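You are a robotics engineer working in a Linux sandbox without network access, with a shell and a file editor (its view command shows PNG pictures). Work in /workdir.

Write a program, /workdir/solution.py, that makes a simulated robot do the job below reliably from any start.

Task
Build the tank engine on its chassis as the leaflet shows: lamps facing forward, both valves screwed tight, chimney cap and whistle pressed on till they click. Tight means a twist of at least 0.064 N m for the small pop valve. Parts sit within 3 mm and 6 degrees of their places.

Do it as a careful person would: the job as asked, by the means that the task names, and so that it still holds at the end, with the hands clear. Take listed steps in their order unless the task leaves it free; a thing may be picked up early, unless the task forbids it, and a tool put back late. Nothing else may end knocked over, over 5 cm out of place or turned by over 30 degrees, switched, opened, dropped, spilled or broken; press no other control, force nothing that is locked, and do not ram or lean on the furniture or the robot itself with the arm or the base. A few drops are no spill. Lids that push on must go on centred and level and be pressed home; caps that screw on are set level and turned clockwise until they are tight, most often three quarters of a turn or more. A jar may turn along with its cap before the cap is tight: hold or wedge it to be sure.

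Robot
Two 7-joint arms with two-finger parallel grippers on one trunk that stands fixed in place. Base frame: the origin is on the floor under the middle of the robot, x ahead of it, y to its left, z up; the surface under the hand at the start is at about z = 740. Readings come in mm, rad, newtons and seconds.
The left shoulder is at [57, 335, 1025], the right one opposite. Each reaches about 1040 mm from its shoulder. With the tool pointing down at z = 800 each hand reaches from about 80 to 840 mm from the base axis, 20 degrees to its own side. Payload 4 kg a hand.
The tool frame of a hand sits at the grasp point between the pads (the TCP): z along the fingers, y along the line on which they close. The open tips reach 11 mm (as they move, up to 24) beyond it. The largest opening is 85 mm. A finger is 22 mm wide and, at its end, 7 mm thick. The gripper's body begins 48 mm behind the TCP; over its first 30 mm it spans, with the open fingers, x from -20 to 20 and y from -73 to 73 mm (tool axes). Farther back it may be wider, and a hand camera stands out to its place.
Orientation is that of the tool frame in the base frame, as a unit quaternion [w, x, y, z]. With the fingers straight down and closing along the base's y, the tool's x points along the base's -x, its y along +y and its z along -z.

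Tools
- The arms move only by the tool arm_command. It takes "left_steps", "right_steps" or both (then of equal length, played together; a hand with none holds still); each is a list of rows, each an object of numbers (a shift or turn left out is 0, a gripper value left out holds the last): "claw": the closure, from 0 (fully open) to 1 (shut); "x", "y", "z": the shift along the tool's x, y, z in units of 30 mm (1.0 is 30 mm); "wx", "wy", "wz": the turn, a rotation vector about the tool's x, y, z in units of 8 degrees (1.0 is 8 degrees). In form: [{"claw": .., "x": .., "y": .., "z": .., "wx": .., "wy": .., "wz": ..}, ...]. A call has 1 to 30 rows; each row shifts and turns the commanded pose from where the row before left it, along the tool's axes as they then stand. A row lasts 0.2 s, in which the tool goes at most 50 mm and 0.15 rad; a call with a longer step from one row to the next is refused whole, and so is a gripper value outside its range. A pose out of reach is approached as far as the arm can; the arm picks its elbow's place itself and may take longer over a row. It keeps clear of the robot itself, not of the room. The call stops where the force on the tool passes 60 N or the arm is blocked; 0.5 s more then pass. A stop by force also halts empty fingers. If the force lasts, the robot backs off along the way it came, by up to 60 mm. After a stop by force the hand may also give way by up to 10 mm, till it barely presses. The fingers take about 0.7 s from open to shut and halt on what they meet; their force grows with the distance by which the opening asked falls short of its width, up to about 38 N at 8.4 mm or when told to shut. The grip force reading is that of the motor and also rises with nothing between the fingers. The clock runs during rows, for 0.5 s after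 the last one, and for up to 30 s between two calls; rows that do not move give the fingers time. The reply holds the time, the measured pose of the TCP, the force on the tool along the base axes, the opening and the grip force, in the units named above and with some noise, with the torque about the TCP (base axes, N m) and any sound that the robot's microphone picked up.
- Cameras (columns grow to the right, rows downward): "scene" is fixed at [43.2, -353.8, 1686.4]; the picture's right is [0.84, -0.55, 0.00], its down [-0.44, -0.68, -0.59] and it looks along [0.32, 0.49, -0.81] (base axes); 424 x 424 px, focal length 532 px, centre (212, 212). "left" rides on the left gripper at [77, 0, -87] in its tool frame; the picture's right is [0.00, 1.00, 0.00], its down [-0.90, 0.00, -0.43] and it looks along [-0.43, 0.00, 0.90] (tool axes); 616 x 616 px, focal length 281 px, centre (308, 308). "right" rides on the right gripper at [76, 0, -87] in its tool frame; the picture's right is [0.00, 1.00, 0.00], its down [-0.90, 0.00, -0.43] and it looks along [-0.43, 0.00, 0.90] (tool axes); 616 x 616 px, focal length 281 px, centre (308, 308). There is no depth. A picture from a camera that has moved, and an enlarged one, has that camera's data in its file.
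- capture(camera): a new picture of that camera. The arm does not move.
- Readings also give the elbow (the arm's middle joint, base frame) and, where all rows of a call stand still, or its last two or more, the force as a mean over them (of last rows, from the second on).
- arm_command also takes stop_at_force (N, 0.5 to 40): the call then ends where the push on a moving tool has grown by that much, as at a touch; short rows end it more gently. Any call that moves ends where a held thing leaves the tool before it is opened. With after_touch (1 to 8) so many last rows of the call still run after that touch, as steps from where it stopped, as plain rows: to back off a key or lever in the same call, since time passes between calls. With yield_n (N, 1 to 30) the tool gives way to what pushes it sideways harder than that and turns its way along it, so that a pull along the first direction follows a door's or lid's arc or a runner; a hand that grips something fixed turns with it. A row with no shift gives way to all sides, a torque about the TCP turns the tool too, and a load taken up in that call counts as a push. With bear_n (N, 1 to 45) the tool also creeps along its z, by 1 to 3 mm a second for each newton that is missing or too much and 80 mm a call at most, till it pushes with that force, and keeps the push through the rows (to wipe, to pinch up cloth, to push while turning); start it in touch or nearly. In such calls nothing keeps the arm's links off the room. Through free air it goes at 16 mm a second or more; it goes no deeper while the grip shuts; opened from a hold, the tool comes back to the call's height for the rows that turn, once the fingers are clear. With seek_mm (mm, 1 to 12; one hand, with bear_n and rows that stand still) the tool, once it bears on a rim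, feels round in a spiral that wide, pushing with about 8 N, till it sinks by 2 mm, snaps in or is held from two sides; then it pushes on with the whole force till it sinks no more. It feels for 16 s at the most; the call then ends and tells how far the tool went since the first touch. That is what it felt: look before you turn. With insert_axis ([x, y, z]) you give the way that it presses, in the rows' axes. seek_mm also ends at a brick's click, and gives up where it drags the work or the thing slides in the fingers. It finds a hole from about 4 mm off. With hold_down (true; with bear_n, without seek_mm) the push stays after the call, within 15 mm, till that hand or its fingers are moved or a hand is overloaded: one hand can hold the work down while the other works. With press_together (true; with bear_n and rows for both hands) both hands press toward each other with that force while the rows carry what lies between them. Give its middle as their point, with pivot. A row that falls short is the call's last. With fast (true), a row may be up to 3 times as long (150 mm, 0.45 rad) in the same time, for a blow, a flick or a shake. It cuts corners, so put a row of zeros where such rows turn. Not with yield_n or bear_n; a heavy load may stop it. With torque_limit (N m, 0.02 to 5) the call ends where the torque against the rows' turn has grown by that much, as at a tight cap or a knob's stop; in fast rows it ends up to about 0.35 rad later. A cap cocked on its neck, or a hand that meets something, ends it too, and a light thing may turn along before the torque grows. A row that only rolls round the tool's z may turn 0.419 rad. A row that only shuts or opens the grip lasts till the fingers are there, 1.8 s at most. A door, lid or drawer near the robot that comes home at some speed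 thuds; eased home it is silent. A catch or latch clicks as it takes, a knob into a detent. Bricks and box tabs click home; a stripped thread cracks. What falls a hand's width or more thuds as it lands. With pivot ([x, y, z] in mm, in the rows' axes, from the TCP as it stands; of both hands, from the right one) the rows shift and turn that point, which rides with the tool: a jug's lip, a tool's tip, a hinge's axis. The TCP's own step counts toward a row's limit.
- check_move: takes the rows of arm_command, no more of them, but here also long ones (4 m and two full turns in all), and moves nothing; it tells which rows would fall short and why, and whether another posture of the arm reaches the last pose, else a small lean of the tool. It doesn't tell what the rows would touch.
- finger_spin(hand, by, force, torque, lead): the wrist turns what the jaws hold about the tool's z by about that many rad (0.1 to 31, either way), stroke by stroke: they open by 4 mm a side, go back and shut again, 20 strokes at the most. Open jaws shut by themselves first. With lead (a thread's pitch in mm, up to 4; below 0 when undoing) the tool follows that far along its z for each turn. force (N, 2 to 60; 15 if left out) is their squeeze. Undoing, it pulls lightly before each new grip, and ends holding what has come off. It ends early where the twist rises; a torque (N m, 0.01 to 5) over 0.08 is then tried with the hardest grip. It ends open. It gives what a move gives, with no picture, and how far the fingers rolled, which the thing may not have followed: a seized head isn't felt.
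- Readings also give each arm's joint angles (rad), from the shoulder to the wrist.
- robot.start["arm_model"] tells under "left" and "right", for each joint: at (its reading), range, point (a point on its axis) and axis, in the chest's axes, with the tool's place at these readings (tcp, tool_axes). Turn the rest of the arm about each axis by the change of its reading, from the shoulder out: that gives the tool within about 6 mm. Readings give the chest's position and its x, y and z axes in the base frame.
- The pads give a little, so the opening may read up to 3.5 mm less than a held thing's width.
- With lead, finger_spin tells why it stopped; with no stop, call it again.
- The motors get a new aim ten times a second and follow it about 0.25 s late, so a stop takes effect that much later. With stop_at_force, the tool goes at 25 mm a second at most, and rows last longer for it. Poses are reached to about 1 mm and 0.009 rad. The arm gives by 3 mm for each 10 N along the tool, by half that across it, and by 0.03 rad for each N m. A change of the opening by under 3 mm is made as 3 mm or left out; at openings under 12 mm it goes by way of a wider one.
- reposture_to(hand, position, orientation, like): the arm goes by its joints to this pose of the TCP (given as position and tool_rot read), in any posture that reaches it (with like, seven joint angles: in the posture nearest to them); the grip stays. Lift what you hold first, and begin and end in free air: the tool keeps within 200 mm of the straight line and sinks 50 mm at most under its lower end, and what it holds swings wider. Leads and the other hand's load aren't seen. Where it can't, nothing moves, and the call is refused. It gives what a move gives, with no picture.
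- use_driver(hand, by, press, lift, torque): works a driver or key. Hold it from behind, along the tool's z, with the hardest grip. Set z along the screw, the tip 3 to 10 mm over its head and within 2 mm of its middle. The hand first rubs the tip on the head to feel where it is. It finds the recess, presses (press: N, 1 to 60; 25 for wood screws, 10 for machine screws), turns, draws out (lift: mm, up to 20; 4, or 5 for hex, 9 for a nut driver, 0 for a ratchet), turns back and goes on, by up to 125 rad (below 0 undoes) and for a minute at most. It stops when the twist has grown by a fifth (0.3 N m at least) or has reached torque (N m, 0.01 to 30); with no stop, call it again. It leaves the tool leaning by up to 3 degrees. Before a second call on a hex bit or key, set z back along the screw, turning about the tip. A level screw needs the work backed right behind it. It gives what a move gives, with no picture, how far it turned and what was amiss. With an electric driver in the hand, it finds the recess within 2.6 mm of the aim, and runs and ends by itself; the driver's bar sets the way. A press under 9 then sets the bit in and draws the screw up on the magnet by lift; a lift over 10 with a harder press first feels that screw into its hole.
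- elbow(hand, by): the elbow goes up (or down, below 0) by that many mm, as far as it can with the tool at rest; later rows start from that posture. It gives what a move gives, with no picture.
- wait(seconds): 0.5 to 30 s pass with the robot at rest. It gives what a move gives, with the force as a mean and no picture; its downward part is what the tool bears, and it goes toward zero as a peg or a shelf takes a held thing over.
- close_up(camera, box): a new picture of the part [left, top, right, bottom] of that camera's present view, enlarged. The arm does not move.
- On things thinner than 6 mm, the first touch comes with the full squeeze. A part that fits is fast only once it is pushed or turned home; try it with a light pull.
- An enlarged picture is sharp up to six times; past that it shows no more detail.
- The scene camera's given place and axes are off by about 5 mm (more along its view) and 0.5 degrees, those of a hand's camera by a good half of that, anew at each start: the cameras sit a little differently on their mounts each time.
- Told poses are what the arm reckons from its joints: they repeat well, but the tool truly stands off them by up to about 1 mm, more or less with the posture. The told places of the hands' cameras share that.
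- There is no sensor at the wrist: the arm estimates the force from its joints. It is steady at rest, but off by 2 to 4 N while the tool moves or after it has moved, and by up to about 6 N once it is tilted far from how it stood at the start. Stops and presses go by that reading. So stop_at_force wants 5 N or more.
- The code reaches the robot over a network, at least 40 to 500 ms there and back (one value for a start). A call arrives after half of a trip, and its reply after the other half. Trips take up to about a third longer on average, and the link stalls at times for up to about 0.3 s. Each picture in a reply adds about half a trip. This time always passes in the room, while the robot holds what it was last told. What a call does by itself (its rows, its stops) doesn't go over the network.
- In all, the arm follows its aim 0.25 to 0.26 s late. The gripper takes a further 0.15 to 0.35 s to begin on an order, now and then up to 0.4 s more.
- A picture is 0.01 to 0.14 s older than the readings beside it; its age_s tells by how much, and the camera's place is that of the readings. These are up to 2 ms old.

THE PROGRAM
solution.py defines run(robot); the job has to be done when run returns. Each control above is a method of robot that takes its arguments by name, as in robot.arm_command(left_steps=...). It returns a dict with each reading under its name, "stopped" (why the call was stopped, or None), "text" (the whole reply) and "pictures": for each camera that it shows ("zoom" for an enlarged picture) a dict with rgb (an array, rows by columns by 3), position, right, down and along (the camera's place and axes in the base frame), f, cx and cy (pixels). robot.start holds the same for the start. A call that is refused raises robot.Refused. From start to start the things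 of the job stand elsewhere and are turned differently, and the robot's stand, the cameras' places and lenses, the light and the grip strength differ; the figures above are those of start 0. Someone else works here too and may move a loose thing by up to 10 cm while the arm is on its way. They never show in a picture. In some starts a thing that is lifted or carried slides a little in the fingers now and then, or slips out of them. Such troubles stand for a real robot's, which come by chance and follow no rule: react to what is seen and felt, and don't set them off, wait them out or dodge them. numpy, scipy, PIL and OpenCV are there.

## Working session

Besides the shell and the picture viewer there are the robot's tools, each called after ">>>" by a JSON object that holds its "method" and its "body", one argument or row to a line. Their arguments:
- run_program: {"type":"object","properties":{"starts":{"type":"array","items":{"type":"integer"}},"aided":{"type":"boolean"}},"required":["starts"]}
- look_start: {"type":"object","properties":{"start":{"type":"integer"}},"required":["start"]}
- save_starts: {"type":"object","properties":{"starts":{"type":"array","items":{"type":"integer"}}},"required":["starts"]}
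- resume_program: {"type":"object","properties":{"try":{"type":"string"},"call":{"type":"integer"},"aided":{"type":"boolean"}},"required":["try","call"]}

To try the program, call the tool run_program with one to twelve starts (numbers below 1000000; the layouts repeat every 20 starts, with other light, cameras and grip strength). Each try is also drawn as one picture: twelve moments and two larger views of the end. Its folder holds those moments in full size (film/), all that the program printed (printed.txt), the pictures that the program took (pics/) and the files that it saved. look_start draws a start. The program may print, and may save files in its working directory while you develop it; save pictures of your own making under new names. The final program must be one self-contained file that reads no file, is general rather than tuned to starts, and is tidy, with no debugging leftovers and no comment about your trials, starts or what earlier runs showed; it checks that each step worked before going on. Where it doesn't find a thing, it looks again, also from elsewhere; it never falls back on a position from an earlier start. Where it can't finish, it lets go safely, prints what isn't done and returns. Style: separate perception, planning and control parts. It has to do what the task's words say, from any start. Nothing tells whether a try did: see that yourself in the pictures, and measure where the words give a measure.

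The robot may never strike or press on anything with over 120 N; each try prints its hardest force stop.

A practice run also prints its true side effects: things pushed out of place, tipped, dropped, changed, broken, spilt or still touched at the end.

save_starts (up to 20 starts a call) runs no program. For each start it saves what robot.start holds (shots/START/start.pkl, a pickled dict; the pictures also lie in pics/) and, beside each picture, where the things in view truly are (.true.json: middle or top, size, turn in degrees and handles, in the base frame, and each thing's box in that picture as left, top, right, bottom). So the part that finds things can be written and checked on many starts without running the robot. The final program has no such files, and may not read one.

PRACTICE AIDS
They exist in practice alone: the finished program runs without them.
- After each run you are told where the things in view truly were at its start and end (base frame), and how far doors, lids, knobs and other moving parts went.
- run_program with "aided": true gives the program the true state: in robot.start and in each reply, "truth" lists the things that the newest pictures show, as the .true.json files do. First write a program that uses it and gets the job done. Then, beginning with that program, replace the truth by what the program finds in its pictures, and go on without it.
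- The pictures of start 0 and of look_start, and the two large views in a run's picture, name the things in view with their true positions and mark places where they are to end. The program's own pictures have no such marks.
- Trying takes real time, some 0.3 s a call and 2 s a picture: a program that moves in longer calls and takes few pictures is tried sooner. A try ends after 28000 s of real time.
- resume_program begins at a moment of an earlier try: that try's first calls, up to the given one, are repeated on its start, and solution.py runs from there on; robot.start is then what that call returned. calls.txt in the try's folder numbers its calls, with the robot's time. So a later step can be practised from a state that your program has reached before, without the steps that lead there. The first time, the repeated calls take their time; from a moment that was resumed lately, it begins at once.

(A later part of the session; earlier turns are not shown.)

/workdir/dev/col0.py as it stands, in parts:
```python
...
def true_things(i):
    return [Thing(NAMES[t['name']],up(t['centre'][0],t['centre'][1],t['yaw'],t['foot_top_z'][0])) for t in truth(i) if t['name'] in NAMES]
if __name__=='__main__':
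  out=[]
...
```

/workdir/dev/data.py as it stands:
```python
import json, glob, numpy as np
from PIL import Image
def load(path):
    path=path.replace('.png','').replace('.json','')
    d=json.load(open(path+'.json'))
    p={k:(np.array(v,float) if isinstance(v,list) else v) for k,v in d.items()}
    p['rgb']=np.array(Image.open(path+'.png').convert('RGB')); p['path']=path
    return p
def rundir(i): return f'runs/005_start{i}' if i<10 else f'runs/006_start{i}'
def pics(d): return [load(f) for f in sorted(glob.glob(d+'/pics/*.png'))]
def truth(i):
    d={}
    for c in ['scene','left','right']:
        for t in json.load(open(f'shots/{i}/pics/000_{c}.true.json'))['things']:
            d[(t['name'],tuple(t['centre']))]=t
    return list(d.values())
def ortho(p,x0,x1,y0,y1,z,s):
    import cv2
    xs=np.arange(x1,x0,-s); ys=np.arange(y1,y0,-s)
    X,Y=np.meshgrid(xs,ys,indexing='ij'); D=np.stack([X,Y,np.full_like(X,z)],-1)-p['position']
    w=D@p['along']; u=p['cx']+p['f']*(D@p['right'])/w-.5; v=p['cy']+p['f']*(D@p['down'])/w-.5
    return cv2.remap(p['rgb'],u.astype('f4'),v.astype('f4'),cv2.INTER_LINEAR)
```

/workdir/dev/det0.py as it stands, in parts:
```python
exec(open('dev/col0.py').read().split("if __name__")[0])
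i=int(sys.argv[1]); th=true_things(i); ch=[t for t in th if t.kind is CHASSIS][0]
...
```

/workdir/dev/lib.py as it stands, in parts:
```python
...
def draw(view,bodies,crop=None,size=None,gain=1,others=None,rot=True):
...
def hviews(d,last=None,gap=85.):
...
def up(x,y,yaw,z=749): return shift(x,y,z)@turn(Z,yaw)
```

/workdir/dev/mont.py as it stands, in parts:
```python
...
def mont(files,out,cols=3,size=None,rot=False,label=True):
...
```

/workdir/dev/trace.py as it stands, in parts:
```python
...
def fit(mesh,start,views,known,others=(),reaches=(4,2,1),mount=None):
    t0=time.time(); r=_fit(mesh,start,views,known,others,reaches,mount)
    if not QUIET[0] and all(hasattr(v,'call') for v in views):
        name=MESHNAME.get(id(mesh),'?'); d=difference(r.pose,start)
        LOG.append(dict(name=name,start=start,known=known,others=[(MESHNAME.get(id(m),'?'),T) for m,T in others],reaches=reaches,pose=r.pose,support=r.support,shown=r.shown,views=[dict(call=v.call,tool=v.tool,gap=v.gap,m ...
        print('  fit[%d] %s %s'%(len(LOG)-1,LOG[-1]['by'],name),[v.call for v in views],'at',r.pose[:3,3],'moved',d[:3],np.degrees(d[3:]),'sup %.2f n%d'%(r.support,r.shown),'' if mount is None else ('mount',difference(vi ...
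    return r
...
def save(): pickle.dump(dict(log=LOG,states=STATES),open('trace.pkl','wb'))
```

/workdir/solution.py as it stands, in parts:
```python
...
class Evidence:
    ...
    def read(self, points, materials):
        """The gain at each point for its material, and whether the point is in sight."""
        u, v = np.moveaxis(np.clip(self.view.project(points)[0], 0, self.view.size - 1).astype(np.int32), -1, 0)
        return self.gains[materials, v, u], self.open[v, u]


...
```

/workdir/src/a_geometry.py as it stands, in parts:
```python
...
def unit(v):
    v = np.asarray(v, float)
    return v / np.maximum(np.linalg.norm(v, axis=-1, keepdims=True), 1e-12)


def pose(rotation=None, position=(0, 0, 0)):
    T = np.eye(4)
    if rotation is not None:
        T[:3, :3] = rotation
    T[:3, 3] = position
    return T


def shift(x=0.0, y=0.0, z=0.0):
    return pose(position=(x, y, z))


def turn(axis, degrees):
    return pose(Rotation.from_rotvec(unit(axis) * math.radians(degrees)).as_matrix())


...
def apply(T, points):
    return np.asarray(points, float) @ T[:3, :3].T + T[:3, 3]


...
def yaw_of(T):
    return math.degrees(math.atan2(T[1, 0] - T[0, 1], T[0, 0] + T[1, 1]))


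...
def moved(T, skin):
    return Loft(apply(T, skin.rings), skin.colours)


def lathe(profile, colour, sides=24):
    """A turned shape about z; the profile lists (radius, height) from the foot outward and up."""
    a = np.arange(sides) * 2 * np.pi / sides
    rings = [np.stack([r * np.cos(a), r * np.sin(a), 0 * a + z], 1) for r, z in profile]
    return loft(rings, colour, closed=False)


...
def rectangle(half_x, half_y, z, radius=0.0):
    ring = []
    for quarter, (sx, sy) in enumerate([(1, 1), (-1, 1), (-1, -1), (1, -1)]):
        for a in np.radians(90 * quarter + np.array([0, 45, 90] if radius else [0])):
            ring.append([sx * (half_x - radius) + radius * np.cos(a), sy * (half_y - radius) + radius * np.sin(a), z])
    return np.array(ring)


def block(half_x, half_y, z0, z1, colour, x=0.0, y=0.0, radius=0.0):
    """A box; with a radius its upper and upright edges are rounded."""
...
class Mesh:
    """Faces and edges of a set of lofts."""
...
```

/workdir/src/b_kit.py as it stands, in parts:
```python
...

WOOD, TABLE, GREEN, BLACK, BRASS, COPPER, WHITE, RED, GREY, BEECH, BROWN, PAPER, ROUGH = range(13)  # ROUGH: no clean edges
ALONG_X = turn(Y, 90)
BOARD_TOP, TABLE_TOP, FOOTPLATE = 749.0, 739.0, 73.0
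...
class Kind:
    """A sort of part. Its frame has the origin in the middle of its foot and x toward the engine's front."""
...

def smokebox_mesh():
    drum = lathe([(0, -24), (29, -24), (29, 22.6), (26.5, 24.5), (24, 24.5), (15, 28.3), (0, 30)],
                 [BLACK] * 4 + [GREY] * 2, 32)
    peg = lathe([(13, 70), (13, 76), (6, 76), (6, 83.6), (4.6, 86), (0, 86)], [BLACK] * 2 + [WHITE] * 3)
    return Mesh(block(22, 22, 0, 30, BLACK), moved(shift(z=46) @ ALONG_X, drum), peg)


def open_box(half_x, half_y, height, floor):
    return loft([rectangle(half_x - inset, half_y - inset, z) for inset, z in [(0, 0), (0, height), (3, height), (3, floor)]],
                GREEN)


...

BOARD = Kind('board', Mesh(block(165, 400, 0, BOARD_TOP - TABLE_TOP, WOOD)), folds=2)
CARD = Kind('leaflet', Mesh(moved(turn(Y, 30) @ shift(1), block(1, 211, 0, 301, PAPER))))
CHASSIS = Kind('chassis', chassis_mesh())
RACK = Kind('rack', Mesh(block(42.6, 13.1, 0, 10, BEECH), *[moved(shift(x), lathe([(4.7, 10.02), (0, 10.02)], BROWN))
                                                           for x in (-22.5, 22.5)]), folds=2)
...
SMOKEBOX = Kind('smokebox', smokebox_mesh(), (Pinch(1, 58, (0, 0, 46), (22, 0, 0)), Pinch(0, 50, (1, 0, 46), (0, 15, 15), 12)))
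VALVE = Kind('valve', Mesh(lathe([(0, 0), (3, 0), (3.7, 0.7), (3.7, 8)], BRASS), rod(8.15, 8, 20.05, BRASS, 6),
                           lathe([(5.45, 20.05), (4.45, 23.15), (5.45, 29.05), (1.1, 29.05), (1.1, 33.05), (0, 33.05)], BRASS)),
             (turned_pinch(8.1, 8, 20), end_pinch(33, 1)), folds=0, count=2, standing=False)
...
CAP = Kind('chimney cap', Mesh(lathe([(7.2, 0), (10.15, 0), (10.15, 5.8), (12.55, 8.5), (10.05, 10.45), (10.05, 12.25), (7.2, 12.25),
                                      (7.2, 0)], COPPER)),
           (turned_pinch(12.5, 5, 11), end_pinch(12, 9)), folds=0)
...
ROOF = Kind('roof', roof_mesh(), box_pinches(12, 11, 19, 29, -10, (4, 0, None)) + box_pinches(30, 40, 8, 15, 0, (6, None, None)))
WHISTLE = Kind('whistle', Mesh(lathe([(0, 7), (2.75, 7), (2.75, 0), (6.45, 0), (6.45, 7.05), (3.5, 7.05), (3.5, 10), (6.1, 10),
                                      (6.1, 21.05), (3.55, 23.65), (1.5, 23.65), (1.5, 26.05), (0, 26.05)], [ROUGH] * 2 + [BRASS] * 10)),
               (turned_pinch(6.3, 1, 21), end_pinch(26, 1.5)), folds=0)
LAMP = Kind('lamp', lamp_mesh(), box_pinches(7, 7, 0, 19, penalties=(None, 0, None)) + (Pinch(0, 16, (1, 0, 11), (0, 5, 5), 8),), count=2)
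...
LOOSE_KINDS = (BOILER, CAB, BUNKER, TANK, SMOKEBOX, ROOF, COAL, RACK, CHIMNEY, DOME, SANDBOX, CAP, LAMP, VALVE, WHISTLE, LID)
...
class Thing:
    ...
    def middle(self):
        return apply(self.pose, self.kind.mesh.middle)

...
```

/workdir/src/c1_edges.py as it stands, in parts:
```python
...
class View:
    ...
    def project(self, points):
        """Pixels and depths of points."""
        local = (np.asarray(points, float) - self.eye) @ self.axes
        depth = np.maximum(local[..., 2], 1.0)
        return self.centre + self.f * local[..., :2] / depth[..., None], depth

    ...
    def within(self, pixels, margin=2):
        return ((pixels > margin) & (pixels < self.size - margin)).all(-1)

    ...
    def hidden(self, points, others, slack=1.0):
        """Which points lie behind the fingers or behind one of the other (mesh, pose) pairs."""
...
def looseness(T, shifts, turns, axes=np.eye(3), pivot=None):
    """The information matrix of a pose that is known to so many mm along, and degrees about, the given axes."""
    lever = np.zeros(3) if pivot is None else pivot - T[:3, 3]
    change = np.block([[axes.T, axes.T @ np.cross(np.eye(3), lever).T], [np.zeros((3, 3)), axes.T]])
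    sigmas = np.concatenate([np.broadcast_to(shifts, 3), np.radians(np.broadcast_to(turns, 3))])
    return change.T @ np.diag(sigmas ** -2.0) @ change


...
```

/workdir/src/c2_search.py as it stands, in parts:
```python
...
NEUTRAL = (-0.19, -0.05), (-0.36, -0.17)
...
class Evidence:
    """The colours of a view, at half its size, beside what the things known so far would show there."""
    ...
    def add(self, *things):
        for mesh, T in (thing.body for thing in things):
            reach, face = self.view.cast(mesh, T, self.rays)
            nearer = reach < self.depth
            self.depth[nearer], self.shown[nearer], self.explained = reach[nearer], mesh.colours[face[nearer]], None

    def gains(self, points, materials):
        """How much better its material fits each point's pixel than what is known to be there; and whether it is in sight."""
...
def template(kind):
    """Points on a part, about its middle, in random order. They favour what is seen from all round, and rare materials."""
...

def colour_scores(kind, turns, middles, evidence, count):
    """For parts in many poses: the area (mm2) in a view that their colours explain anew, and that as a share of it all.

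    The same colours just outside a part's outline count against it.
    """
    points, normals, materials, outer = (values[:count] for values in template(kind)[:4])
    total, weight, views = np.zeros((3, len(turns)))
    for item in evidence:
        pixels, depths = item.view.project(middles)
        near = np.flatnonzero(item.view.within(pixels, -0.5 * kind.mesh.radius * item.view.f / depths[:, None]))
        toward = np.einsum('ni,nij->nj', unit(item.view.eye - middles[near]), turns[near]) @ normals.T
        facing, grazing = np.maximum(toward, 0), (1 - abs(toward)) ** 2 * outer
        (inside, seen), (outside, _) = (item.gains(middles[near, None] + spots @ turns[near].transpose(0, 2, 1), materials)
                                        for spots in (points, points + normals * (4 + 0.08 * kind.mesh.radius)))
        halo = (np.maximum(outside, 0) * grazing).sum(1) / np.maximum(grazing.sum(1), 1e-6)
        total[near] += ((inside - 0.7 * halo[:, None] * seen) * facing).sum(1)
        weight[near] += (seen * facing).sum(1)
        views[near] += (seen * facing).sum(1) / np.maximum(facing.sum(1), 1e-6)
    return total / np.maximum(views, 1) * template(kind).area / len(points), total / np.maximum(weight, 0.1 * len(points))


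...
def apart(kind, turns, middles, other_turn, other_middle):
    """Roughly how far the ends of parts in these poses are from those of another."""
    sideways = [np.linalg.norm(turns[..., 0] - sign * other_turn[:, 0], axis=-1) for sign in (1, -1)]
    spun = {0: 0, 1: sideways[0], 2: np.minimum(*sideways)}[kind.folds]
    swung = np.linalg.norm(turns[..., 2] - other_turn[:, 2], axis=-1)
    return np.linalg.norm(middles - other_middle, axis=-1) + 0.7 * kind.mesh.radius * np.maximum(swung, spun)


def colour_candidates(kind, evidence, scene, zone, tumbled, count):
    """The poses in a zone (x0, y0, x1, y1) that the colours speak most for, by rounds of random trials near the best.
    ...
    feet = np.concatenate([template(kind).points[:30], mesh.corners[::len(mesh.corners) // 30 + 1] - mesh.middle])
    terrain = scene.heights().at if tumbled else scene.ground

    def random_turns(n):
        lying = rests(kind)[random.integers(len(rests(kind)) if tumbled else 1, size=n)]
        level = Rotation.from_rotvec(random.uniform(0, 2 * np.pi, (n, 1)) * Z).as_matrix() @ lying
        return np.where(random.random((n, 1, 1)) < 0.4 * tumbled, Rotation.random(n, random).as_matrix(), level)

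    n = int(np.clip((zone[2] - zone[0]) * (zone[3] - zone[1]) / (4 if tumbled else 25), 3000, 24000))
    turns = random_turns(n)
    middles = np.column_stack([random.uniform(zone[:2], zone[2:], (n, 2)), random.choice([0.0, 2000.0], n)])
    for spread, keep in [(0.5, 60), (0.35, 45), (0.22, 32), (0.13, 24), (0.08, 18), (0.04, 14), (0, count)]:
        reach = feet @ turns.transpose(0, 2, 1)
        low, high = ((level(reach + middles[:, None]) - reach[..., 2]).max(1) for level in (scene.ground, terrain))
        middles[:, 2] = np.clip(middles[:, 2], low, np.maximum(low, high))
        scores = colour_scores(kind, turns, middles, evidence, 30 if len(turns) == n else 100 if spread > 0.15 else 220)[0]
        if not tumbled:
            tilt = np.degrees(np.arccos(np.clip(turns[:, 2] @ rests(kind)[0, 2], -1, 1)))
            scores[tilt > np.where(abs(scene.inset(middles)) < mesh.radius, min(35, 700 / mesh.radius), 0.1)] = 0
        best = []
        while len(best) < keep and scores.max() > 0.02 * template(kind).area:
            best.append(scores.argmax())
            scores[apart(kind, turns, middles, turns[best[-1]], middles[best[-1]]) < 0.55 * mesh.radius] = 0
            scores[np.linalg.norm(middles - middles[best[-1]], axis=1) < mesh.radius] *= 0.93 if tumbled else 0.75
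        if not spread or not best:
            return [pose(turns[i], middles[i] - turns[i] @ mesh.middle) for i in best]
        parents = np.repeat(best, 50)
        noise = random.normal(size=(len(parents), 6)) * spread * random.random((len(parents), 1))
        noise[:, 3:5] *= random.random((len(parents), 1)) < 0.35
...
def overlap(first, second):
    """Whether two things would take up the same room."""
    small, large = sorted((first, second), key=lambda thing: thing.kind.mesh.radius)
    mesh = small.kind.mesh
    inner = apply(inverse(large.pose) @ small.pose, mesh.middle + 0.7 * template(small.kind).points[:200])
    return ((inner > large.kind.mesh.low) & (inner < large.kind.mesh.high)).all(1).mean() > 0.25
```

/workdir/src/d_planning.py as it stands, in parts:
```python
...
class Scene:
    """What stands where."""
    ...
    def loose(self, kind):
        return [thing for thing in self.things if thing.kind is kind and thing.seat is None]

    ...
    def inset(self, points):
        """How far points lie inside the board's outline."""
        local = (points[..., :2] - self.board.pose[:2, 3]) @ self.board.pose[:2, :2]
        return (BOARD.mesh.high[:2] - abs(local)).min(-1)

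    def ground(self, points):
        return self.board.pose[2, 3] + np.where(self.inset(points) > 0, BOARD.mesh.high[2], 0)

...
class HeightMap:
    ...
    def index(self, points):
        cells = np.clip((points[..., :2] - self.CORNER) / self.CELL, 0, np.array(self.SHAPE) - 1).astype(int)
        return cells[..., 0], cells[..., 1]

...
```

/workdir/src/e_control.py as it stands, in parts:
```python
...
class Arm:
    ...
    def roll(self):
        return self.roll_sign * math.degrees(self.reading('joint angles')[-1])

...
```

View /workdir/view/a.png

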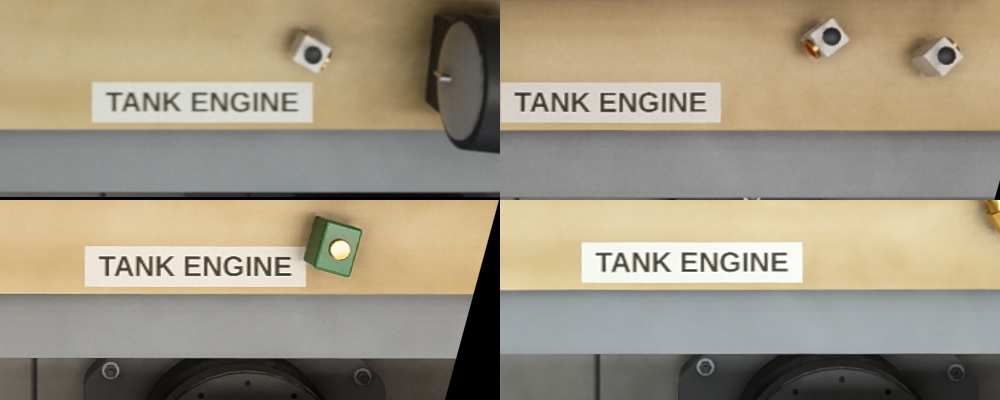

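```bash
cd /workdir && python - <<'EOF'
s=open('/workdir/src/b_kit.py').read()
s=s.replace("BOARD = Kind('board', Mesh(block(165, 400, 0, BOARD_TOP - TABLE_TOP, WOOD)), folds=2)","BOARD = Kind('board', Mesh(block(165, 400, 0, 9.98, WOOD), block(10, 55, 9.98, BOARD_TOP - TABLE_TOP, PAPER, x=-151)))")
open('/workdir/src/b_kit.py','w').write(s)
s=open('/workdir/src/c2_search.py').read()
s+='''

def find_things(scene, views, wanted, zone, tumbled=False, bars=(0.72, 0.55)):
    """Looks for the wanted kinds, the large ones and the sure ones first, and adds what it finds to the scene."""
    evidence = [Evidence(view, [scene.board] * bool(scene.board) + scene.things) for view in views]
    wanted, found = list(wanted), []
    for bar in bars:
        for kind in sorted(set(wanted), key=lambda kind: (-template(kind).area, kind.name)):
            count = 10 if tumbled else 4 + 2 * wanted.count(kind) + 4 * (bar < bars[0])
            sightings = [sighted(kind, T, evidence, scene) for T in colour_candidates(kind, evidence, scene, zone, tumbled, count)]
            for sighting in sorted(sightings, key=lambda sighting: -sighting.merit):
                if kind in wanted and sighting.merit > bar and not any(overlap(sighting.thing, other) for other in found):
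                    wanted.remove(kind)
                    found.append(sighting.thing)
                    scene.things.append(sighting.thing)
                    for item in evidence:
                        item.add(sighting.thing)
    return found


def find_board(views, chassis):
    """The board under the chassis: first where wood ends all round its outline, then by its edges."""
    evidence = [Evidence(view, []) for view in views]
    corners = rectangle(*BOARD.mesh.high)
    outline = np.concatenate([np.linspace(a, b, 25) for a, b in zip(corners, np.roll(corners, 1, 0))])
    middles = np.stack(np.meshgrid(np.arange(-70, 71, 7), np.arange(-105, 106, 7), [0]), -1).reshape(-1, 1, 3)
    middles = middles + [*chassis.pose[:2, 3], TABLE_TOP]
    trials = []
    for yaw in np.arange(-12, 12.1, 1.5):
        inside, outside = (apply(turn(Z, yaw), outline * (1 + [margin / 165, margin / 400, 0] * np.ones(3))) + middles for margin in (-8, 8))
        scores = sum((np.maximum(item.gains(inside, WOOD)[0], 0) * item.gains(outside, TABLE)[1]
                      * (1 - np.maximum(item.gains(outside, WOOD)[0], 0))).sum(1) for item in evidence)
        trials.append((scores.max(), shift(*middles[scores.argmax(), 0]) @ turn(Z, yaw)))
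    T = max(trials, key=lambda trial: trial[0])[1]
    return Thing(BOARD, fit(BOARD.mesh, T, views, looseness(T, (8, 8, 0.2), (0.02, 0.02, 1.5)), [chassis.body], (14, 8, 4, 2)).pose)
'''
s=s.replace("outline * (1 + [margin / 165, margin / 400, 0] * np.ones(3))) + middles for margin","outline + margin * outline / BOARD.mesh.high * [1, 1, 0]) + middles\n                           for margin")
open('/workdir/src/c2_search.py','w').write(s)
s=open('/workdir/src/d_planning.py').read()
s=s.replace('''        """How far points lie inside the board's outline."""
''','''        """How far points lie inside the board's outline."""
        if self.board is None:
            return np.full(points.shape[:-1], np.inf)
''').replace("return self.board.pose[2, 3] + np.where(self.inset(points) > 0, BOARD.mesh.high[2], 0)","return np.where(self.inset(points) > 0, BOARD_TOP, TABLE_TOP)")
open('/workdir/src/d_planning.py','w').write(s)
EOF
cat > dev/det1.py <<'EOF'
exec(open('dev/col0.py').read().split("if __name__")[0])
def prep(i):
    th=true_things(i); ch=[t for t in th if t.kind is CHASSIS][0]
    allv=hviews(rundir(i)); views=[v for v in allv if v.zoom and v.f<600]
    s=Scene(); s.chassis=ch; s.things=[ch]
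    for hand in ('left','right'):
        vs=[v for v in views if v.hand==hand]; mount=np.eye(4)
        fit(CHASSIS.mesh,ch.pose,vs,looseness(ch.pose,(.5,.5,.3),(.1,.1,.3)),[t.body for t in th if t is not ch],(8,5,3,2,1.5),mount=mount)
    s.board=find_board(views,ch)
    return s,views,th
SIGHT=[]; _sighted=sighted
def sighted(*a):
    r=_sighted(*a); SIGHT.append(r); return r
def report(s,found,th):
    out=[]
    for t in found:
        x=[x for x in SIGHT if x.thing is t][0]
        rivals=[y.merit for y in SIGHT if y.thing.kind is t.kind and not any(f.kind is t.kind and apart(t.kind,y.thing.pose[:3,:3],y.thing.middle,f.pose[:3,:3],f.middle)<.4*t.kind.mesh.radius for f in found)]
        err=min([(np.linalg.norm(u.pose[:3,3]-t.pose[:3,3]),abs((yaw_of(t.pose)-yaw_of(u.pose)+180/t.kind.folds)%(360/t.kind.folds)-180/t.kind.folds) if t.kind.folds else 0) for u in th if u.kind is t.kind],default=(0,0))
        bad=err[0]>5 or err[1]>6; close=max(rivals,default=0)>x.merit-.08 or x.merit<.7
        if bad or close: out.append('%s%s(%d,%d) m%.2f r%.2f e%.0f/%.0f'%('!!' if bad else '',t.kind.name,*t.middle[:2],x.merit,max(rivals,default=0),*err))
    return ' | '.join(out)
def gallery(s,views,kinds,size=160):
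    ims=[]
    for k in kinds:
        ts=[t for t in s.things if t.kind is k]
        for t in ts:
            v=min(views,key=lambda v:np.linalg.norm(v.project(t.middle)[0]-308)); ims.append(draw(v,[t.body],crop=1.5 if k.mesh.radius<40 else 1.1,size=size,others=[]))
        ims+=[np.zeros((size,size,3),'u1')]*(k.count-len(ts))
    return np.hstack(ims)
if __name__=='__main__':
  for i in map(int,sys.argv[1:]):
    SIGHT.clear(); t0=time.time(); s,views,th=prep(i)
    c=s.board.pose[:2,3]; zone=np.r_[c-[185,425],c+[195,425]]
    wanted=[k for k in LOOSE_KINDS for _ in range(k.count)]
    found=find_things(s,views,wanted,zone)
    found+=find_things(s,views,[CARD],np.r_[c+[240,-150],c+[420,150]],bars=(.3,))
    miss=[k.name for k in LOOSE_KINDS+(CARD,) if len(s.loose(k))<k.count]
    print(i,'board',s.board.pose[:2,3].round(0),'%.1f'%yaw_of(s.board.pose),'%.0fs'%(time.time()-t0),'MISSING %s'%miss if miss else '',report(s,found,th),flush=True)
    np.save('/tmp/gal%d.npy'%i,gallery(s,views,[VALVE,WHISTLE,CAP,ROOF,RACK,CARD]))
    pickle.dump(([(t.kind.name,t.pose) for t in s.things],s.board.pose),open('dev/scene%d.pkl'%i,'wb'))
EOF
export OMP_NUM_THREADS=1 OPENBLAS_NUM_THREADS=1; (python dev/det1.py 0 1 2 3 4 > /tmp/o1 2>&1 &  python dev/det1.py 5 6 7 8 9 > /tmp/o2 2>&1; wait); cat /tmp/o1 /tmp/o2
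```

```text
0 board [400. 201.] -0.1 51s MISSING ['lamp', 'leaflet'] side tank(317,500) m0.96 r0.97 e1/0 | !!coal(182,11) m1.16 r1.12 e566/0 | rack(510,46) m0.89 r0.81 e0/0
1 board [500. 200.] -0.0 48s MISSING ['lamp', 'leaflet'] !!smokebox(580,-61) m0.79 r0.67 e1/179 | chimney cap(677,-91) m0.95 r0.93 e0/0 | !!cab(701,394) m0.67 r0.67 e82/88
2 board [400. 199.] -0.0 46s MISSING ['lamp', 'leaflet'] !!smokebox(399,-34) m0.75 r0.69 e0/180 | side tank(317,500) m1.11 r1.03 e1/0 | side tank(409,418) m1.02 r1.03 e1/0 | !!coal(183,-160) m1.29 r1.21 e723/1
3 board [500. 250.] -0.1 41s MISSING ['lamp', 'leaflet'] side tank(418,550) m1.03 r0.98 e0/0 | coal(545,580) m1.06 r1.04 e1/0 | chimney cap(318,58) m0.67 r0.19 e0/0
4 board [500. 199.] -0.0 51s MISSING ['lamp', 'leaflet'] roof(578,-197) m0.85 r0.80 e0/0 | !!smokebox(539,-81) m0.82 r0.63 e1/179 | side tank(417,499) m1.13 r1.05 e1/0 | !!cab(721,400) m0.57 r0.48 e98/6 | chimney(600,-98) m0.60 r0.54 e0/0
5 board [550. 149.] 0.0 47s MISSING ['chimney', 'lamp', 'whistle', 'leaflet'] !!cab(696,301) m0.86 r0.66 e36/90 | !!bunker(683,448) m0.80 r0.63 e9/4 | !!sandbox(709,359) m0.72 r0.53 e401/61
6 board [450. 149.] 0.1 53s MISSING ['lamp', 'leaflet'] side tank(367,449) m1.03 r0.96 e1/0 | chimney cap(270,-208) m0.59 r0.53 e0/0 | whistle(607,332) m0.65 r0.61 e0/0
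7 board [450. 200.] 0.0 44s MISSING ['leaflet'] roof(222,-180) m0.78 r0.76 e0/0 | side tank(368,499) m1.08 r1.05 e0/0 | rack(560,46) m0.86 r0.84 e0/0 | chimney cap(629,-52) m0.97 r0.95 e0/0 | !!filler lid(314,529) m0.97 r0.53 e49/0
8 board [499. 149.] 0.0 58s MISSING ['boiler', 'cab', 'lamp', 'leaflet'] side tank(415,428) m0.97 r0.96 e1/0
9 board [550. 250.] -0.2 61s MISSING ['lamp', 'leaflet'] !!smokebox(606,-4) m0.80 r0.72 e2/180 | valve(635,150) m0.62 r0.62 e0/0
```

```bash
cd /workdir && cat > /tmp/t.py <<'EOF'
exec(open('dev/det1.py').read().split("if __name__=='__main__':\n  for i")[0])
ims=[]
for i in (0,1,2,4):
    s,views,th=prep(i); ev=[Evidence(v,[s.board,s.chassis]) for v in views]
    for t in th:
        if t.kind in (LAMP,SMOKEBOX):
            x=sighted(t.kind,t.pose,ev,s); alt=[sighted(t.kind,t.pose@turn(Z,a),ev,s) for a in (90,180,270)]
            print(i,t.kind.name,t.middle,'s%.2f g%.2f'%(x.support,x.gain),'area',colour_scores(t.kind,x.thing.pose[None,:3,:3],x.thing.middle[None],ev,220)[0].round(),round(template(t.kind).area),[('%.2f %.2f'%(a.support,a.gain)) for a in alt])
            v=min(views,key=lambda v:np.linalg.norm(v.project(t.middle)[0]-308)); ims.append(draw(v,[x.thing.body],crop=1.5,size=200,others=[]))
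mont(ims,'view/a.png',6)
EOF
python /tmp/t.py
```

```text
0 lamp [283.47 -11.53 760.95] s0.62 g0.69 area [249.] 1421 ['0.49 0.51', '0.51 0.53', '0.52 0.47']
0 lamp [276.25 146.59 760.95] s0.52 g0.35 area [136.] 1421 ['0.49 0.33', '0.45 0.32', '0.49 0.41']
0 smokebox [269.31  67.98 792.  ] s0.56 g0.63 area [3115.] 17950 ['0.32 0.67', '0.43 0.53', '0.31 0.44']
1 lamp [379.01  97.26 760.95] s0.63 g0.45 area [183.] 1421 ['0.55 0.35', '0.53 0.37', '0.55 0.40']
1 lamp [372.09  40.83 760.95] s0.62 g0.43 area [183.] 1421 ['0.54 0.33', '0.55 0.33', '0.55 0.31']
1 smokebox [578.48 -55.05 792.  ] s0.41 g0.50 area [2489.] 17950 ['0.36 0.26', '0.50 0.57', '0.40 0.54']
2 lamp [262.58   6.28 760.95] s0.55 g0.63 area [237.] 1421 ['0.50 0.42', '0.50 0.36', '0.49 0.36']
2 lamp [ 391.86 -102.59  760.95] s0.56 g0.41 area [171.] 1421 ['0.53 0.34', '0.50 0.35', '0.53 0.33']
2 smokebox [396.64 -39.67 792.  ] s0.38 g0.62 area [2742.] 17950 ['0.27 0.60', '0.40 0.68', '0.24 0.56']
4 lamp [362.92  45.4  760.95] s0.51 g0.36 area [146.] 1421 ['0.46 0.27', '0.46 0.27', '0.46 0.27']
4 lamp [557.81   3.59 760.95] s0.51 g0.38 area [165.] 1421 ['0.44 0.21', '0.49 0.30', '0.48 0.23']
4 smokebox [537.07 -76.15 792.  ] s0.41 g0.44 area [2359.] 17950 ['0.26 0.27', '0.51 0.64', '0.31 0.59']
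```

View /workdir/view/a.png

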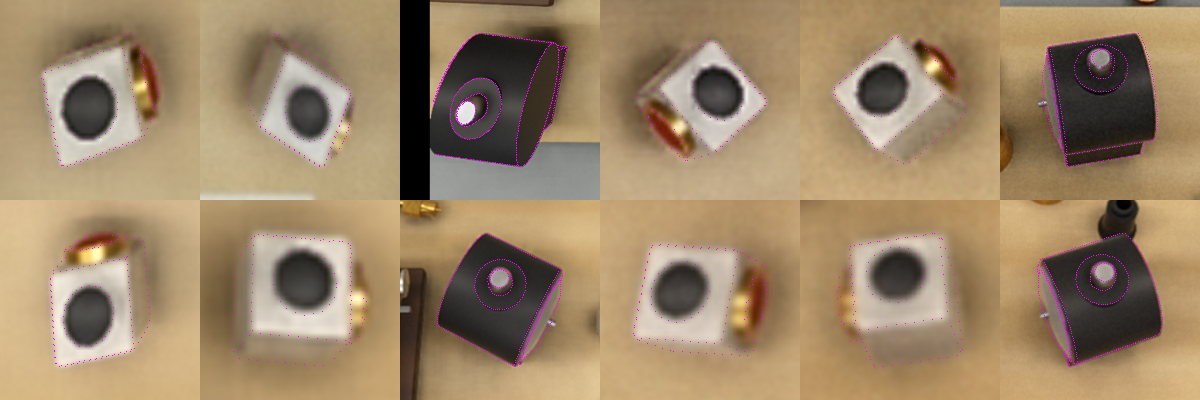

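```bash
cd /workdir && cat > /tmp/t.py <<'EOF'
exec(open('dev/det1.py').read().split("if __name__=='__main__':\n  for i")[0])
for i in (0,1,2,4,6,9,11,13,15,17):
    s,views,th=prep(i); ev=[Evidence(v,[s.board,s.chassis]) for v in views]; c=s.board.pose[:2,3]; zone=np.r_[c-[185,425],c+[195,425]]
    t=[t for t in th if t.kind is SMOKEBOX][0]; T=sighted(t.kind,t.pose,ev,s).thing.pose; line=''
    for v,e in zip(views,ev):
        wood=np.median(np.log(cv2.resize(v.rgb,(308,308)).reshape(-1,3)[(e.shown==WOOD)&e.open&(e.layers[WOOD]>.5)]+12.),0)
        for name,P,n in (('door',[[28,y,46+z] for y in (-12,12) for z in (-8,12)],X),('rear',[[-24,y,46+z] for y in (-12,12) for z in (-8,12)],-X)):
            P=apply(T,P); px=v.project(P)[0]
            if v.within(px).all() and unit(v.eye-P[0])@(T[:3,:3]@n)>.15 and not v.hidden(P,[s.chassis.body]).any():
                q=np.median(np.log(v.rgb[px[:,1].astype(int),px[:,0].astype(int)]+12.),0)-wood; line+=' %s %.2f %.2f %.2f|'%(name,q[1],q[0]-q[1],q[1]-q[2])
    print(i,line)
    if i<3:
        cs=colour_candidates(LAMP,ev,s,zone,False,8); print([(apply(T,LAMP.mesh.middle)[:2].round().tolist(),int(colour_scores(LAMP,T[None,:3,:3],apply(T,LAMP.mesh.middle)[None],ev,220)[0][0])) for T in cs])
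EOF
python /tmp/t.py; python - <<'EOF'
exec(open('/workdir/dev/lib.py').read())
cal=pickle.load(open('/workdir/dev/cal0.pkl','rb')); print(type(cal), cal if not isinstance(cal,dict) else cal.keys())
vs=hviews('/workdir/runs/007_start0')+hviews('/workdir/runs/004_start0'); T=up(269.3,65,84); ims=[]
for v in vs:
    px,d=v.project(apply(T,SMOKEBOX.mesh.middle))
    if v.zoom and v.within(px,150) and v.f/d>3:
        f=fit(SMOKEBOX.mesh,T,[v],looseness(T,(4,4,1),(.3,.3,2)),(),(7,4,2,1)); ims.append(draw(v,[(SMOKEBOX.mesh,f.pose)],crop=1.3,size=400,gain=1.5,others=[]))
print(len(ims)); mont(ims[:4],'/workdir/view/a.png',4)
EOF
```

```text
0  rear -1.13 0.02 -0.05| door -0.52 -0.07 -0.18|
[([516.0, -208.0], 220), ([282.0, -11.0], 204), ([505.0, -204.0], 196), ([531.0, -211.0], 189), ([448.0, -206.0], 187), ([318.0, -16.0], 184), ([452.0, 550.0], 183), ([499.0, -186.0], 182)]
1 
[([623.0, -67.0], 220), ([478.0, -154.0], 218), ([609.0, -51.0], 187), ([473.0, -207.0], 186), ([490.0, -209.0], 186), ([569.0, -74.0], 182), ([468.0, -189.0], 182), ([528.0, 522.0], 182)]
2 
[([262.0, 6.0], 257), ([439.0, -197.0], 222), ([430.0, -209.0], 191), ([391.0, -209.0], 187), ([449.0, -210.0], 186), ([414.0, -208.0], 185), ([380.0, -41.0], 185), ([406.0, -35.0], 183)]
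4 
6 
9  door -0.67 -0.04 -0.17|
11  door -0.50 -0.06 -0.19| door -0.66 0.02 -0.03|
13  rear -0.99 0.01 -0.06|
15 
17  rear -1.58 0.00 -0.15|
<class 'dict'> dict_keys(['mounts', 'chassis', 'T', 'TR'])
7
```

View /workdir/view/a.png

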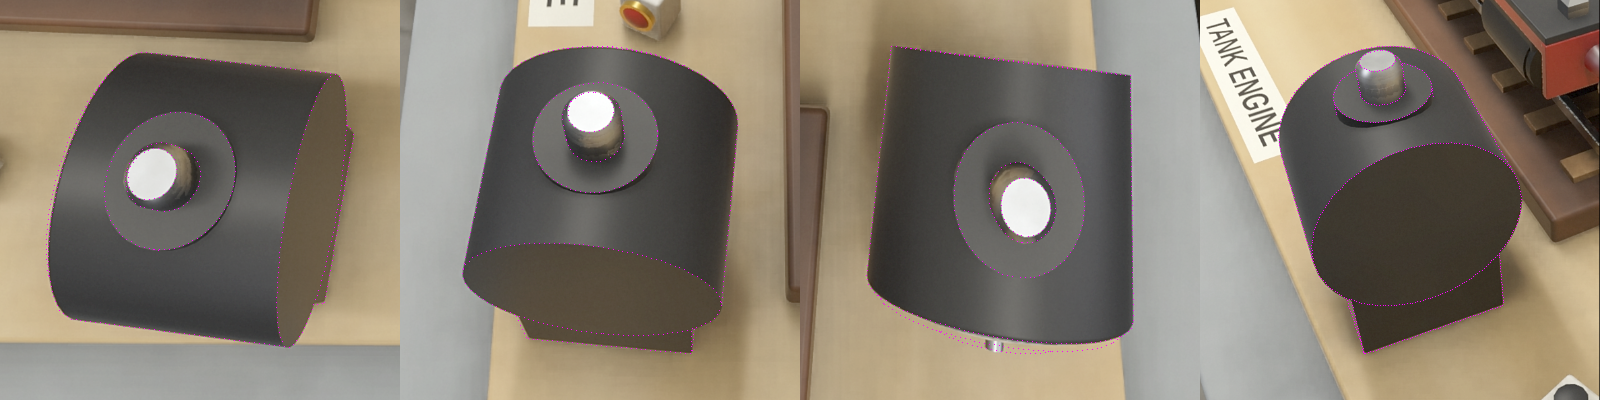

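```bash
cd /workdir && python - <<'EOF'
s=open('/workdir/src/b_kit.py').read()
a=s.index('def smokebox_mesh'); b=s.index('def open_box')
s=s[:a]+'''def smokebox_mesh():
    drum = lathe([(0, -24), (29, -24), (29, 23), (25.5, 23), (22, 25), (0, 26.5)], [BLACK] * 3 + [GREY] * 2, 32)
    dart = lathe([(1.8, 26), (1.8, 33), (0, 33)], STEEL, 8)
    peg = lathe([(13, 70), (13, 76), (6, 76), (6, 83.6), (4.6, 86), (0, 86)], [BLACK] * 2 + [STEEL] * 3)
    return Mesh(block(22, 22, 0, 30, BLACK), *[moved(shift(z=46) @ ALONG_X, skin) for skin in (drum, dart)], peg)


'''+s[b:]
s=s.replace("BEECH, BROWN, PAPER, ROUGH = range(13)","STEEL, BEECH, BROWN, PAPER, ROUGH = range(14)")
open('/workdir/src/b_kit.py','w').write(s)
s=open('/workdir/src/c2_search.py').read()
s=s.replace("    (BEECH,","    (STEEL, (-0.7, 0.9), *NEUTRAL),\n    (BEECH,")
open('/workdir/src/c2_search.py','w').write(s)
EOF
python - <<'EOF'
exec(open('/workdir/dev/col0.py').read().split("if __name__")[0])
ims=[];L=[]
for d,i in [('runs/007_start0',0),('runs/004_start0',0)]+[(rundir(i),i) for i in range(20)]:
  T=[t for t in true_things(i) if t.kind is SMOKEBOX][0].pose
  for v in hviews(d):
    P=apply(T,[26,0,46]); px,dp=v.project(P); c=unit(v.eye-P)@T[:3,0]
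    if v.zoom and v.within(px,60) and not v.hidden(P[None],[]).any(): L.append((c,float(v.f/dp),v,T))
for lo,hi in [(-.2,-.05),(-.05,.08),(.08,.25),(.25,.45),(.45,1)]:
    c,sc,v,T=max((l for l in L if lo<l[0]<hi),key=lambda l:l[1])
    f=fit(SMOKEBOX.mesh,T,[v],looseness(T,(4,4,1),(.3,.3,2)),(),(7,4,2,1)); ims.append(draw(v,[(SMOKEBOX.mesh,f.pose)],crop=1.2,size=380,gain=1.3,others=[])); print(c,sc,f.support)
mont(ims,'/workdir/view/a.png',5)
EOF
```

```text
-0.11849394892287317 4.050600284769904 0.4969156198408881
0.061483068710461296 3.0283001410818464 0.5473453767840136
0.21250677790567976 5.814689633784929 0.6575928311526699
0.44970308526906083 2.9863735508391853 0.5361180981487403
0.481562788874846 1.5026240899307046 0.6679365788491531
```

View /workdir/view/a.png

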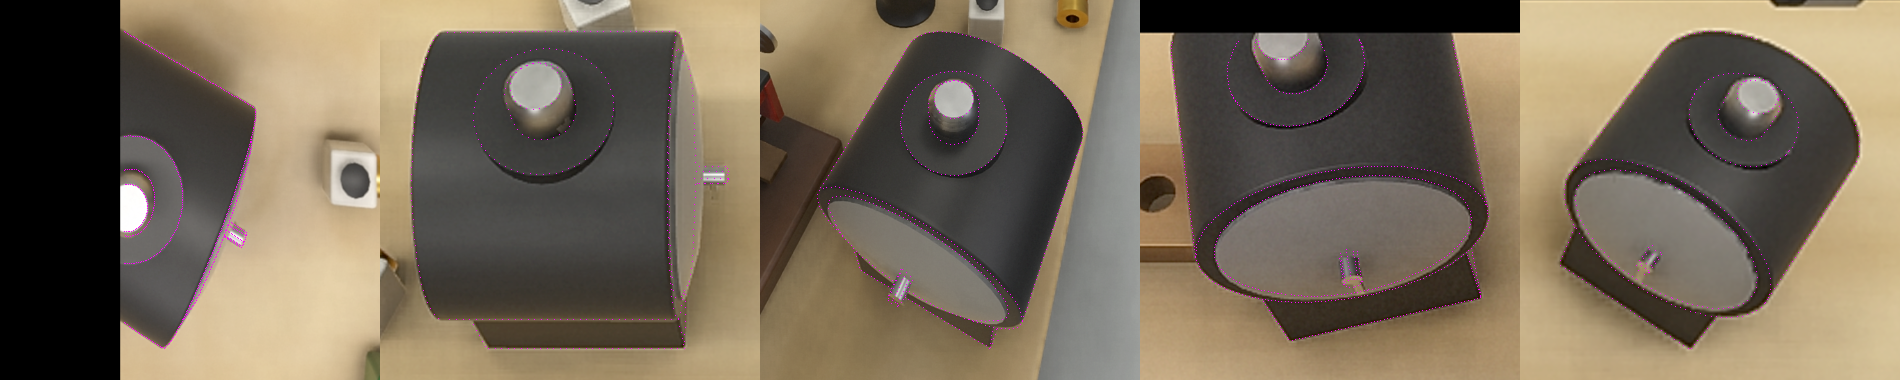

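```bash
cd /workdir && python - <<'EOF'
s=open('/workdir/src/b_kit.py').read()
s=s.replace("(25.5, 23), (22, 25), (0, 26.5)], [BLACK] * 3 + [GREY] * 2, 32)","(25.5, 23), (24.5, 24), (0, 28)], [BLACK] * 3 + [STEEL] * 2, 32)").replace("(0, 33)], STEEL, 8)","(0, 33)], STEEL, 12)")
open('/workdir/src/b_kit.py','w').write(s)
s=open('/workdir/src/c2_search.py').read()
s=s.replace("        if not tumbled:\n            tilt","        scores[((middles[:, :2] < zone[:2]) | (middles[:, :2] > zone[2:])).any(1)] = 0\n        if not tumbled:\n            tilt")
open('/workdir/src/c2_search.py','w').write(s)
EOF
cat > /tmp/t.py <<'EOF'
exec(open('dev/det1.py').read().split("if __name__=='__main__':\n  for i")[0])
KINDS={k.name:k for k in LOOSE_KINDS+(CHASSIS,BOARD,CARD)}
for i in (0,1,4):
    s,views,th=prep(i); s.things=[Thing(KINDS[n],T) for n,T in pickle.load(open('dev/scene%d.pkl'%i,'rb'))[0] if n!='lamp']
    ev=[Evidence(v,[s.board]+s.things) for v in views]; c=s.board.pose[:2,3]; zone=np.r_[c-[185,425],c+[195,425]]
    cs=colour_candidates(LAMP,ev,s,zone,False,8); print([t.middle[:2].round().tolist() for t in th if t.kind is LAMP],[(apply(T,LAMP.mesh.middle)[:2].round().tolist(),int(colour_scores(LAMP,T[None,:3,:3],apply(T,LAMP.mesh.middle)[None],ev,220)[0][0]),round(sighted(LAMP,T,ev,s).merit,2)) for T in cs])
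    print([round(float((template(LAMP).materials==m).mean()),2) for m in (WHITE,BLACK,BRASS,RED)])
EOF
python /tmp/t.py
```

```text
[[283.0, -12.0], [276.0, 147.0]] [([441.0, -203.0], 286, 0.26), ([283.0, -13.0], 256, 0.97), ([451.0, -214.0], 248, 0.2), ([540.0, -209.0], 200, 0.31), ([452.0, 543.0], 183, 0.39), ([451.0, 526.0], 182, 0.43), ([433.0, 546.0], 182, 0.45), ([432.0, 526.0], 182, 0.42)]
[0.64, 0.17, 0.1, 0.09]
[[379.0, 97.0], [372.0, 41.0]] []
[0.64, 0.17, 0.1, 0.09]
[[363.0, 45.0], [558.0, 4.0]] [([321.0, 160.0], 173, 0.48), ([684.0, 367.0], 151, 0.17), ([322.0, 162.0], 169, 0.44), ([577.0, -177.0], 120, 0.14), ([686.0, 432.0], 111, 0.24), ([685.0, 366.0], 140, 0.19), ([319.0, 160.0], 169, 0.48), ([672.0, 347.0], 93, 0.18)]
[0.64, 0.17, 0.1, 0.09]
```

```bash
cd /workdir && cat > /tmp/t.py <<'EOF'
exec(open('dev/det1.py').read().split("if __name__=='__main__':\n  for i")[0])
KINDS={k.name:k for k in LOOSE_KINDS+(CHASSIS,BOARD,CARD)}
_cs=colour_scores
def colour_scores(kind,turns,middles,ev,count):
    r=_cs(kind,turns,middles,ev,count); j=r[0].argmax()
    near=[np.linalg.norm(middles[:,:2]-t.middle[:2],axis=1)<6 for t in th if t.kind is LAMP]
    print(len(turns),count,r[0].max().round(),middles[j].round(),[(int(m.sum()),r[0][m].max(initial=-99).round()) for m in near]); return r
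for i in (1,4):
    s,views,th=prep(i); s.things=[Thing(KINDS[n],T) for n,T in pickle.load(open('dev/scene%d.pkl'%i,'rb'))[0] if n!='lamp']
    ev=[Evidence(v,[s.board]+s.things) for v in views]; c=s.board.pose[:2,3]; zone=np.r_[c-[185,425],c+[195,425]]
    cs=colour_candidates(LAMP,ev,s,zone,False,8)
EOF
python /tmp/t.py
```

```text
12919 30 43.0 [472. 484. 760.] [(6, np.float64(-2.0)), (3, np.float64(-32.0))]
200 100 35.0 [596. 168. 762.] [(0, np.float64(-99.0)), (0, np.float64(-99.0))]
50 100 30.0 [622. 319. 760.] [(0, np.float64(-99.0)), (0, np.float64(-99.0))]
50 220 19.0 [623. 321. 760.] [(0, np.float64(-99.0)), (0, np.float64(-99.0))]
12920 30 135.0 [686. 428. 750.] [(4, np.float64(16.0)), (6, np.float64(14.0))]
800 100 133.0 [681. 366. 750.] [(0, np.float64(-99.0)), (0, np.float64(-99.0))]
1100 100 185.0 [319. 160. 753.] [(0, np.float64(-99.0)), (0, np.float64(-99.0))]
1350 220 149.0 [689. 369. 751.] [(0, np.float64(-99.0)), (0, np.float64(-99.0))]
1200 220 168.0 [321. 160. 752.] [(0, np.float64(-99.0)), (0, np.float64(-99.0))]
900 220 170.0 [321. 160. 752.] [(0, np.float64(-99.0)), (0, np.float64(-99.0))]
700 220 173.0 [321. 160. 752.] [(0, np.float64(-99.0)), (0, np.float64(-99.0))]
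```

```bash
cd /workdir && python - <<'EOF'
s=open('/workdir/src/c2_search.py').read()
s=s.replace("def colour_scores(kind, turns, middles, evidence, count):","def colour_scores(kind, turns, middles, evidence, count, strict=1.0):")
s=s.replace("The same colours just outside a part's outline count against it.","The same colours just outside a part's outline count against it, as far as the score is strict.")
s=s.replace("inside - 0.7 * halo","inside - 0.7 * strict * halo")
s=s.replace("scores = colour_scores(kind, turns, middles, evidence, 30 if len(turns) == n else 100 if spread > 0.15 else 220)[0]","scores = colour_scores(kind, turns, middles, evidence, 36 if len(turns) == n else 100 if spread > 0.15 else 220, 1 - 1.7 * spread)[0]")
s=s.replace("/ (4 if tumbled else 25), 3000, 24000))","/ (3 if tumbled else 0.7 * min(mesh.radius, 30)), 3000, 32000))").replace("scores.max() > 0.02 * template","scores.max() > 0.01 * template")
open('/workdir/src/c2_search.py','w').write(s)
EOF
export OMP_NUM_THREADS=1 OPENBLAS_NUM_THREADS=1; (python dev/det1.py 0 1 2 3 4 > /tmp/o1 2>&1 &  python dev/det1.py 10 6 7 8 9 > /tmp/o2 2>&1; wait); cat /tmp/o1 /tmp/o2
```

```text
0 board [400. 201.] -0.1 42s MISSING ['leaflet'] side tank(317,500) m0.96 r0.97 e1/0 | chimney cap(581,-111) m1.04 r0.98 e0/0 | cab(521,378) m0.69 r0.37 e1/0 | !!lamp(278,147) m0.64 r0.74 e0/88
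1 board [500. 200.] -0.0 44s MISSING ['leaflet'] !!smokebox(580,-63) m0.93 r0.84 e1/179 | chimney cap(677,-91) m0.97 r0.91 e0/0 | !!cab(621,394) m0.58 r0.52 e16/0
2 board [400. 199.] -0.0 39s MISSING ['leaflet'] side tank(317,500) m1.12 r1.04 e1/0 | side tank(409,418) m1.02 r1.04 e1/0
3 board [500. 250.] -0.1 41s MISSING ['lamp', 'leaflet'] roof(677,-90) m0.97 r0.91 e0/0 | !!side tank(478,550) m0.98 r0.89 e0/180 | coal(545,580) m1.06 r1.09 e1/0 | chimney cap(318,58) m0.67 r0.56 e0/0 | !!lamp(626,-5) m0.60 r0.39 e2/178
4 board [500. 199.] -0.0 46s MISSING ['cab', 'leaflet'] !!smokebox(539,-83) m0.83 r0.74 e1/179 | side tank(417,499) m1.12 r1.05 e1/0 | chimney(600,-98) m0.60 r0.56 e0/0 | lamp(557,3) m0.70 r0.64 e1/2 | lamp(362,45) m0.70 r0.64 e1/0
10 board [400. 101.] -0.0 48s MISSING ['roof', 'leaflet'] side tank(377,401) m0.92 r0.86 e1/0 | side tank(317,400) m0.91 r0.86 e1/0 | lamp(263,-130) m0.83 r0.78 e1/0 | valve(279,-37) m0.74 r0.66 e0/0
6 board [450. 149.] 0.1 42s MISSING ['lamp', 'leaflet'] side tank(367,449) m1.03 r0.96 e1/0 | coal(495,432) m1.07 r1.13 e0/0
7 board [450. 200.] 0.0 44s MISSING ['leaflet'] side tank(368,499) m1.08 r1.05 e0/0 | coal(493,470) m1.09 r1.03 e1/1 | chimney cap(629,-52) m0.97 r0.93 e0/0 | valve(586,20) m0.80 r0.73 e0/0 | valve(315,-44) m0.80 r0.73 e0/0 | !!filler lid(314,529) m0.95 r0.48 e49/0
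8 board [499. 149.] 0.0 46s MISSING ['cab', 'leaflet'] side tank(415,428) m0.97 r0.97 e1/0 | coal(541,461) m1.00 r0.94 e1/0 | roof(673,-215) m1.05 r1.00 e0/0
9 board [550. 250.] -0.2 50s MISSING ['lamp', 'leaflet'] !!smokebox(607,-6) m0.86 r0.77 e3/180 | side tank(528,549) m0.96 r0.96 e1/0 | lamp(516,-9) m0.57 r0.44 e2/3 | valve(635,150) m0.62 r0.62 e0/0
```

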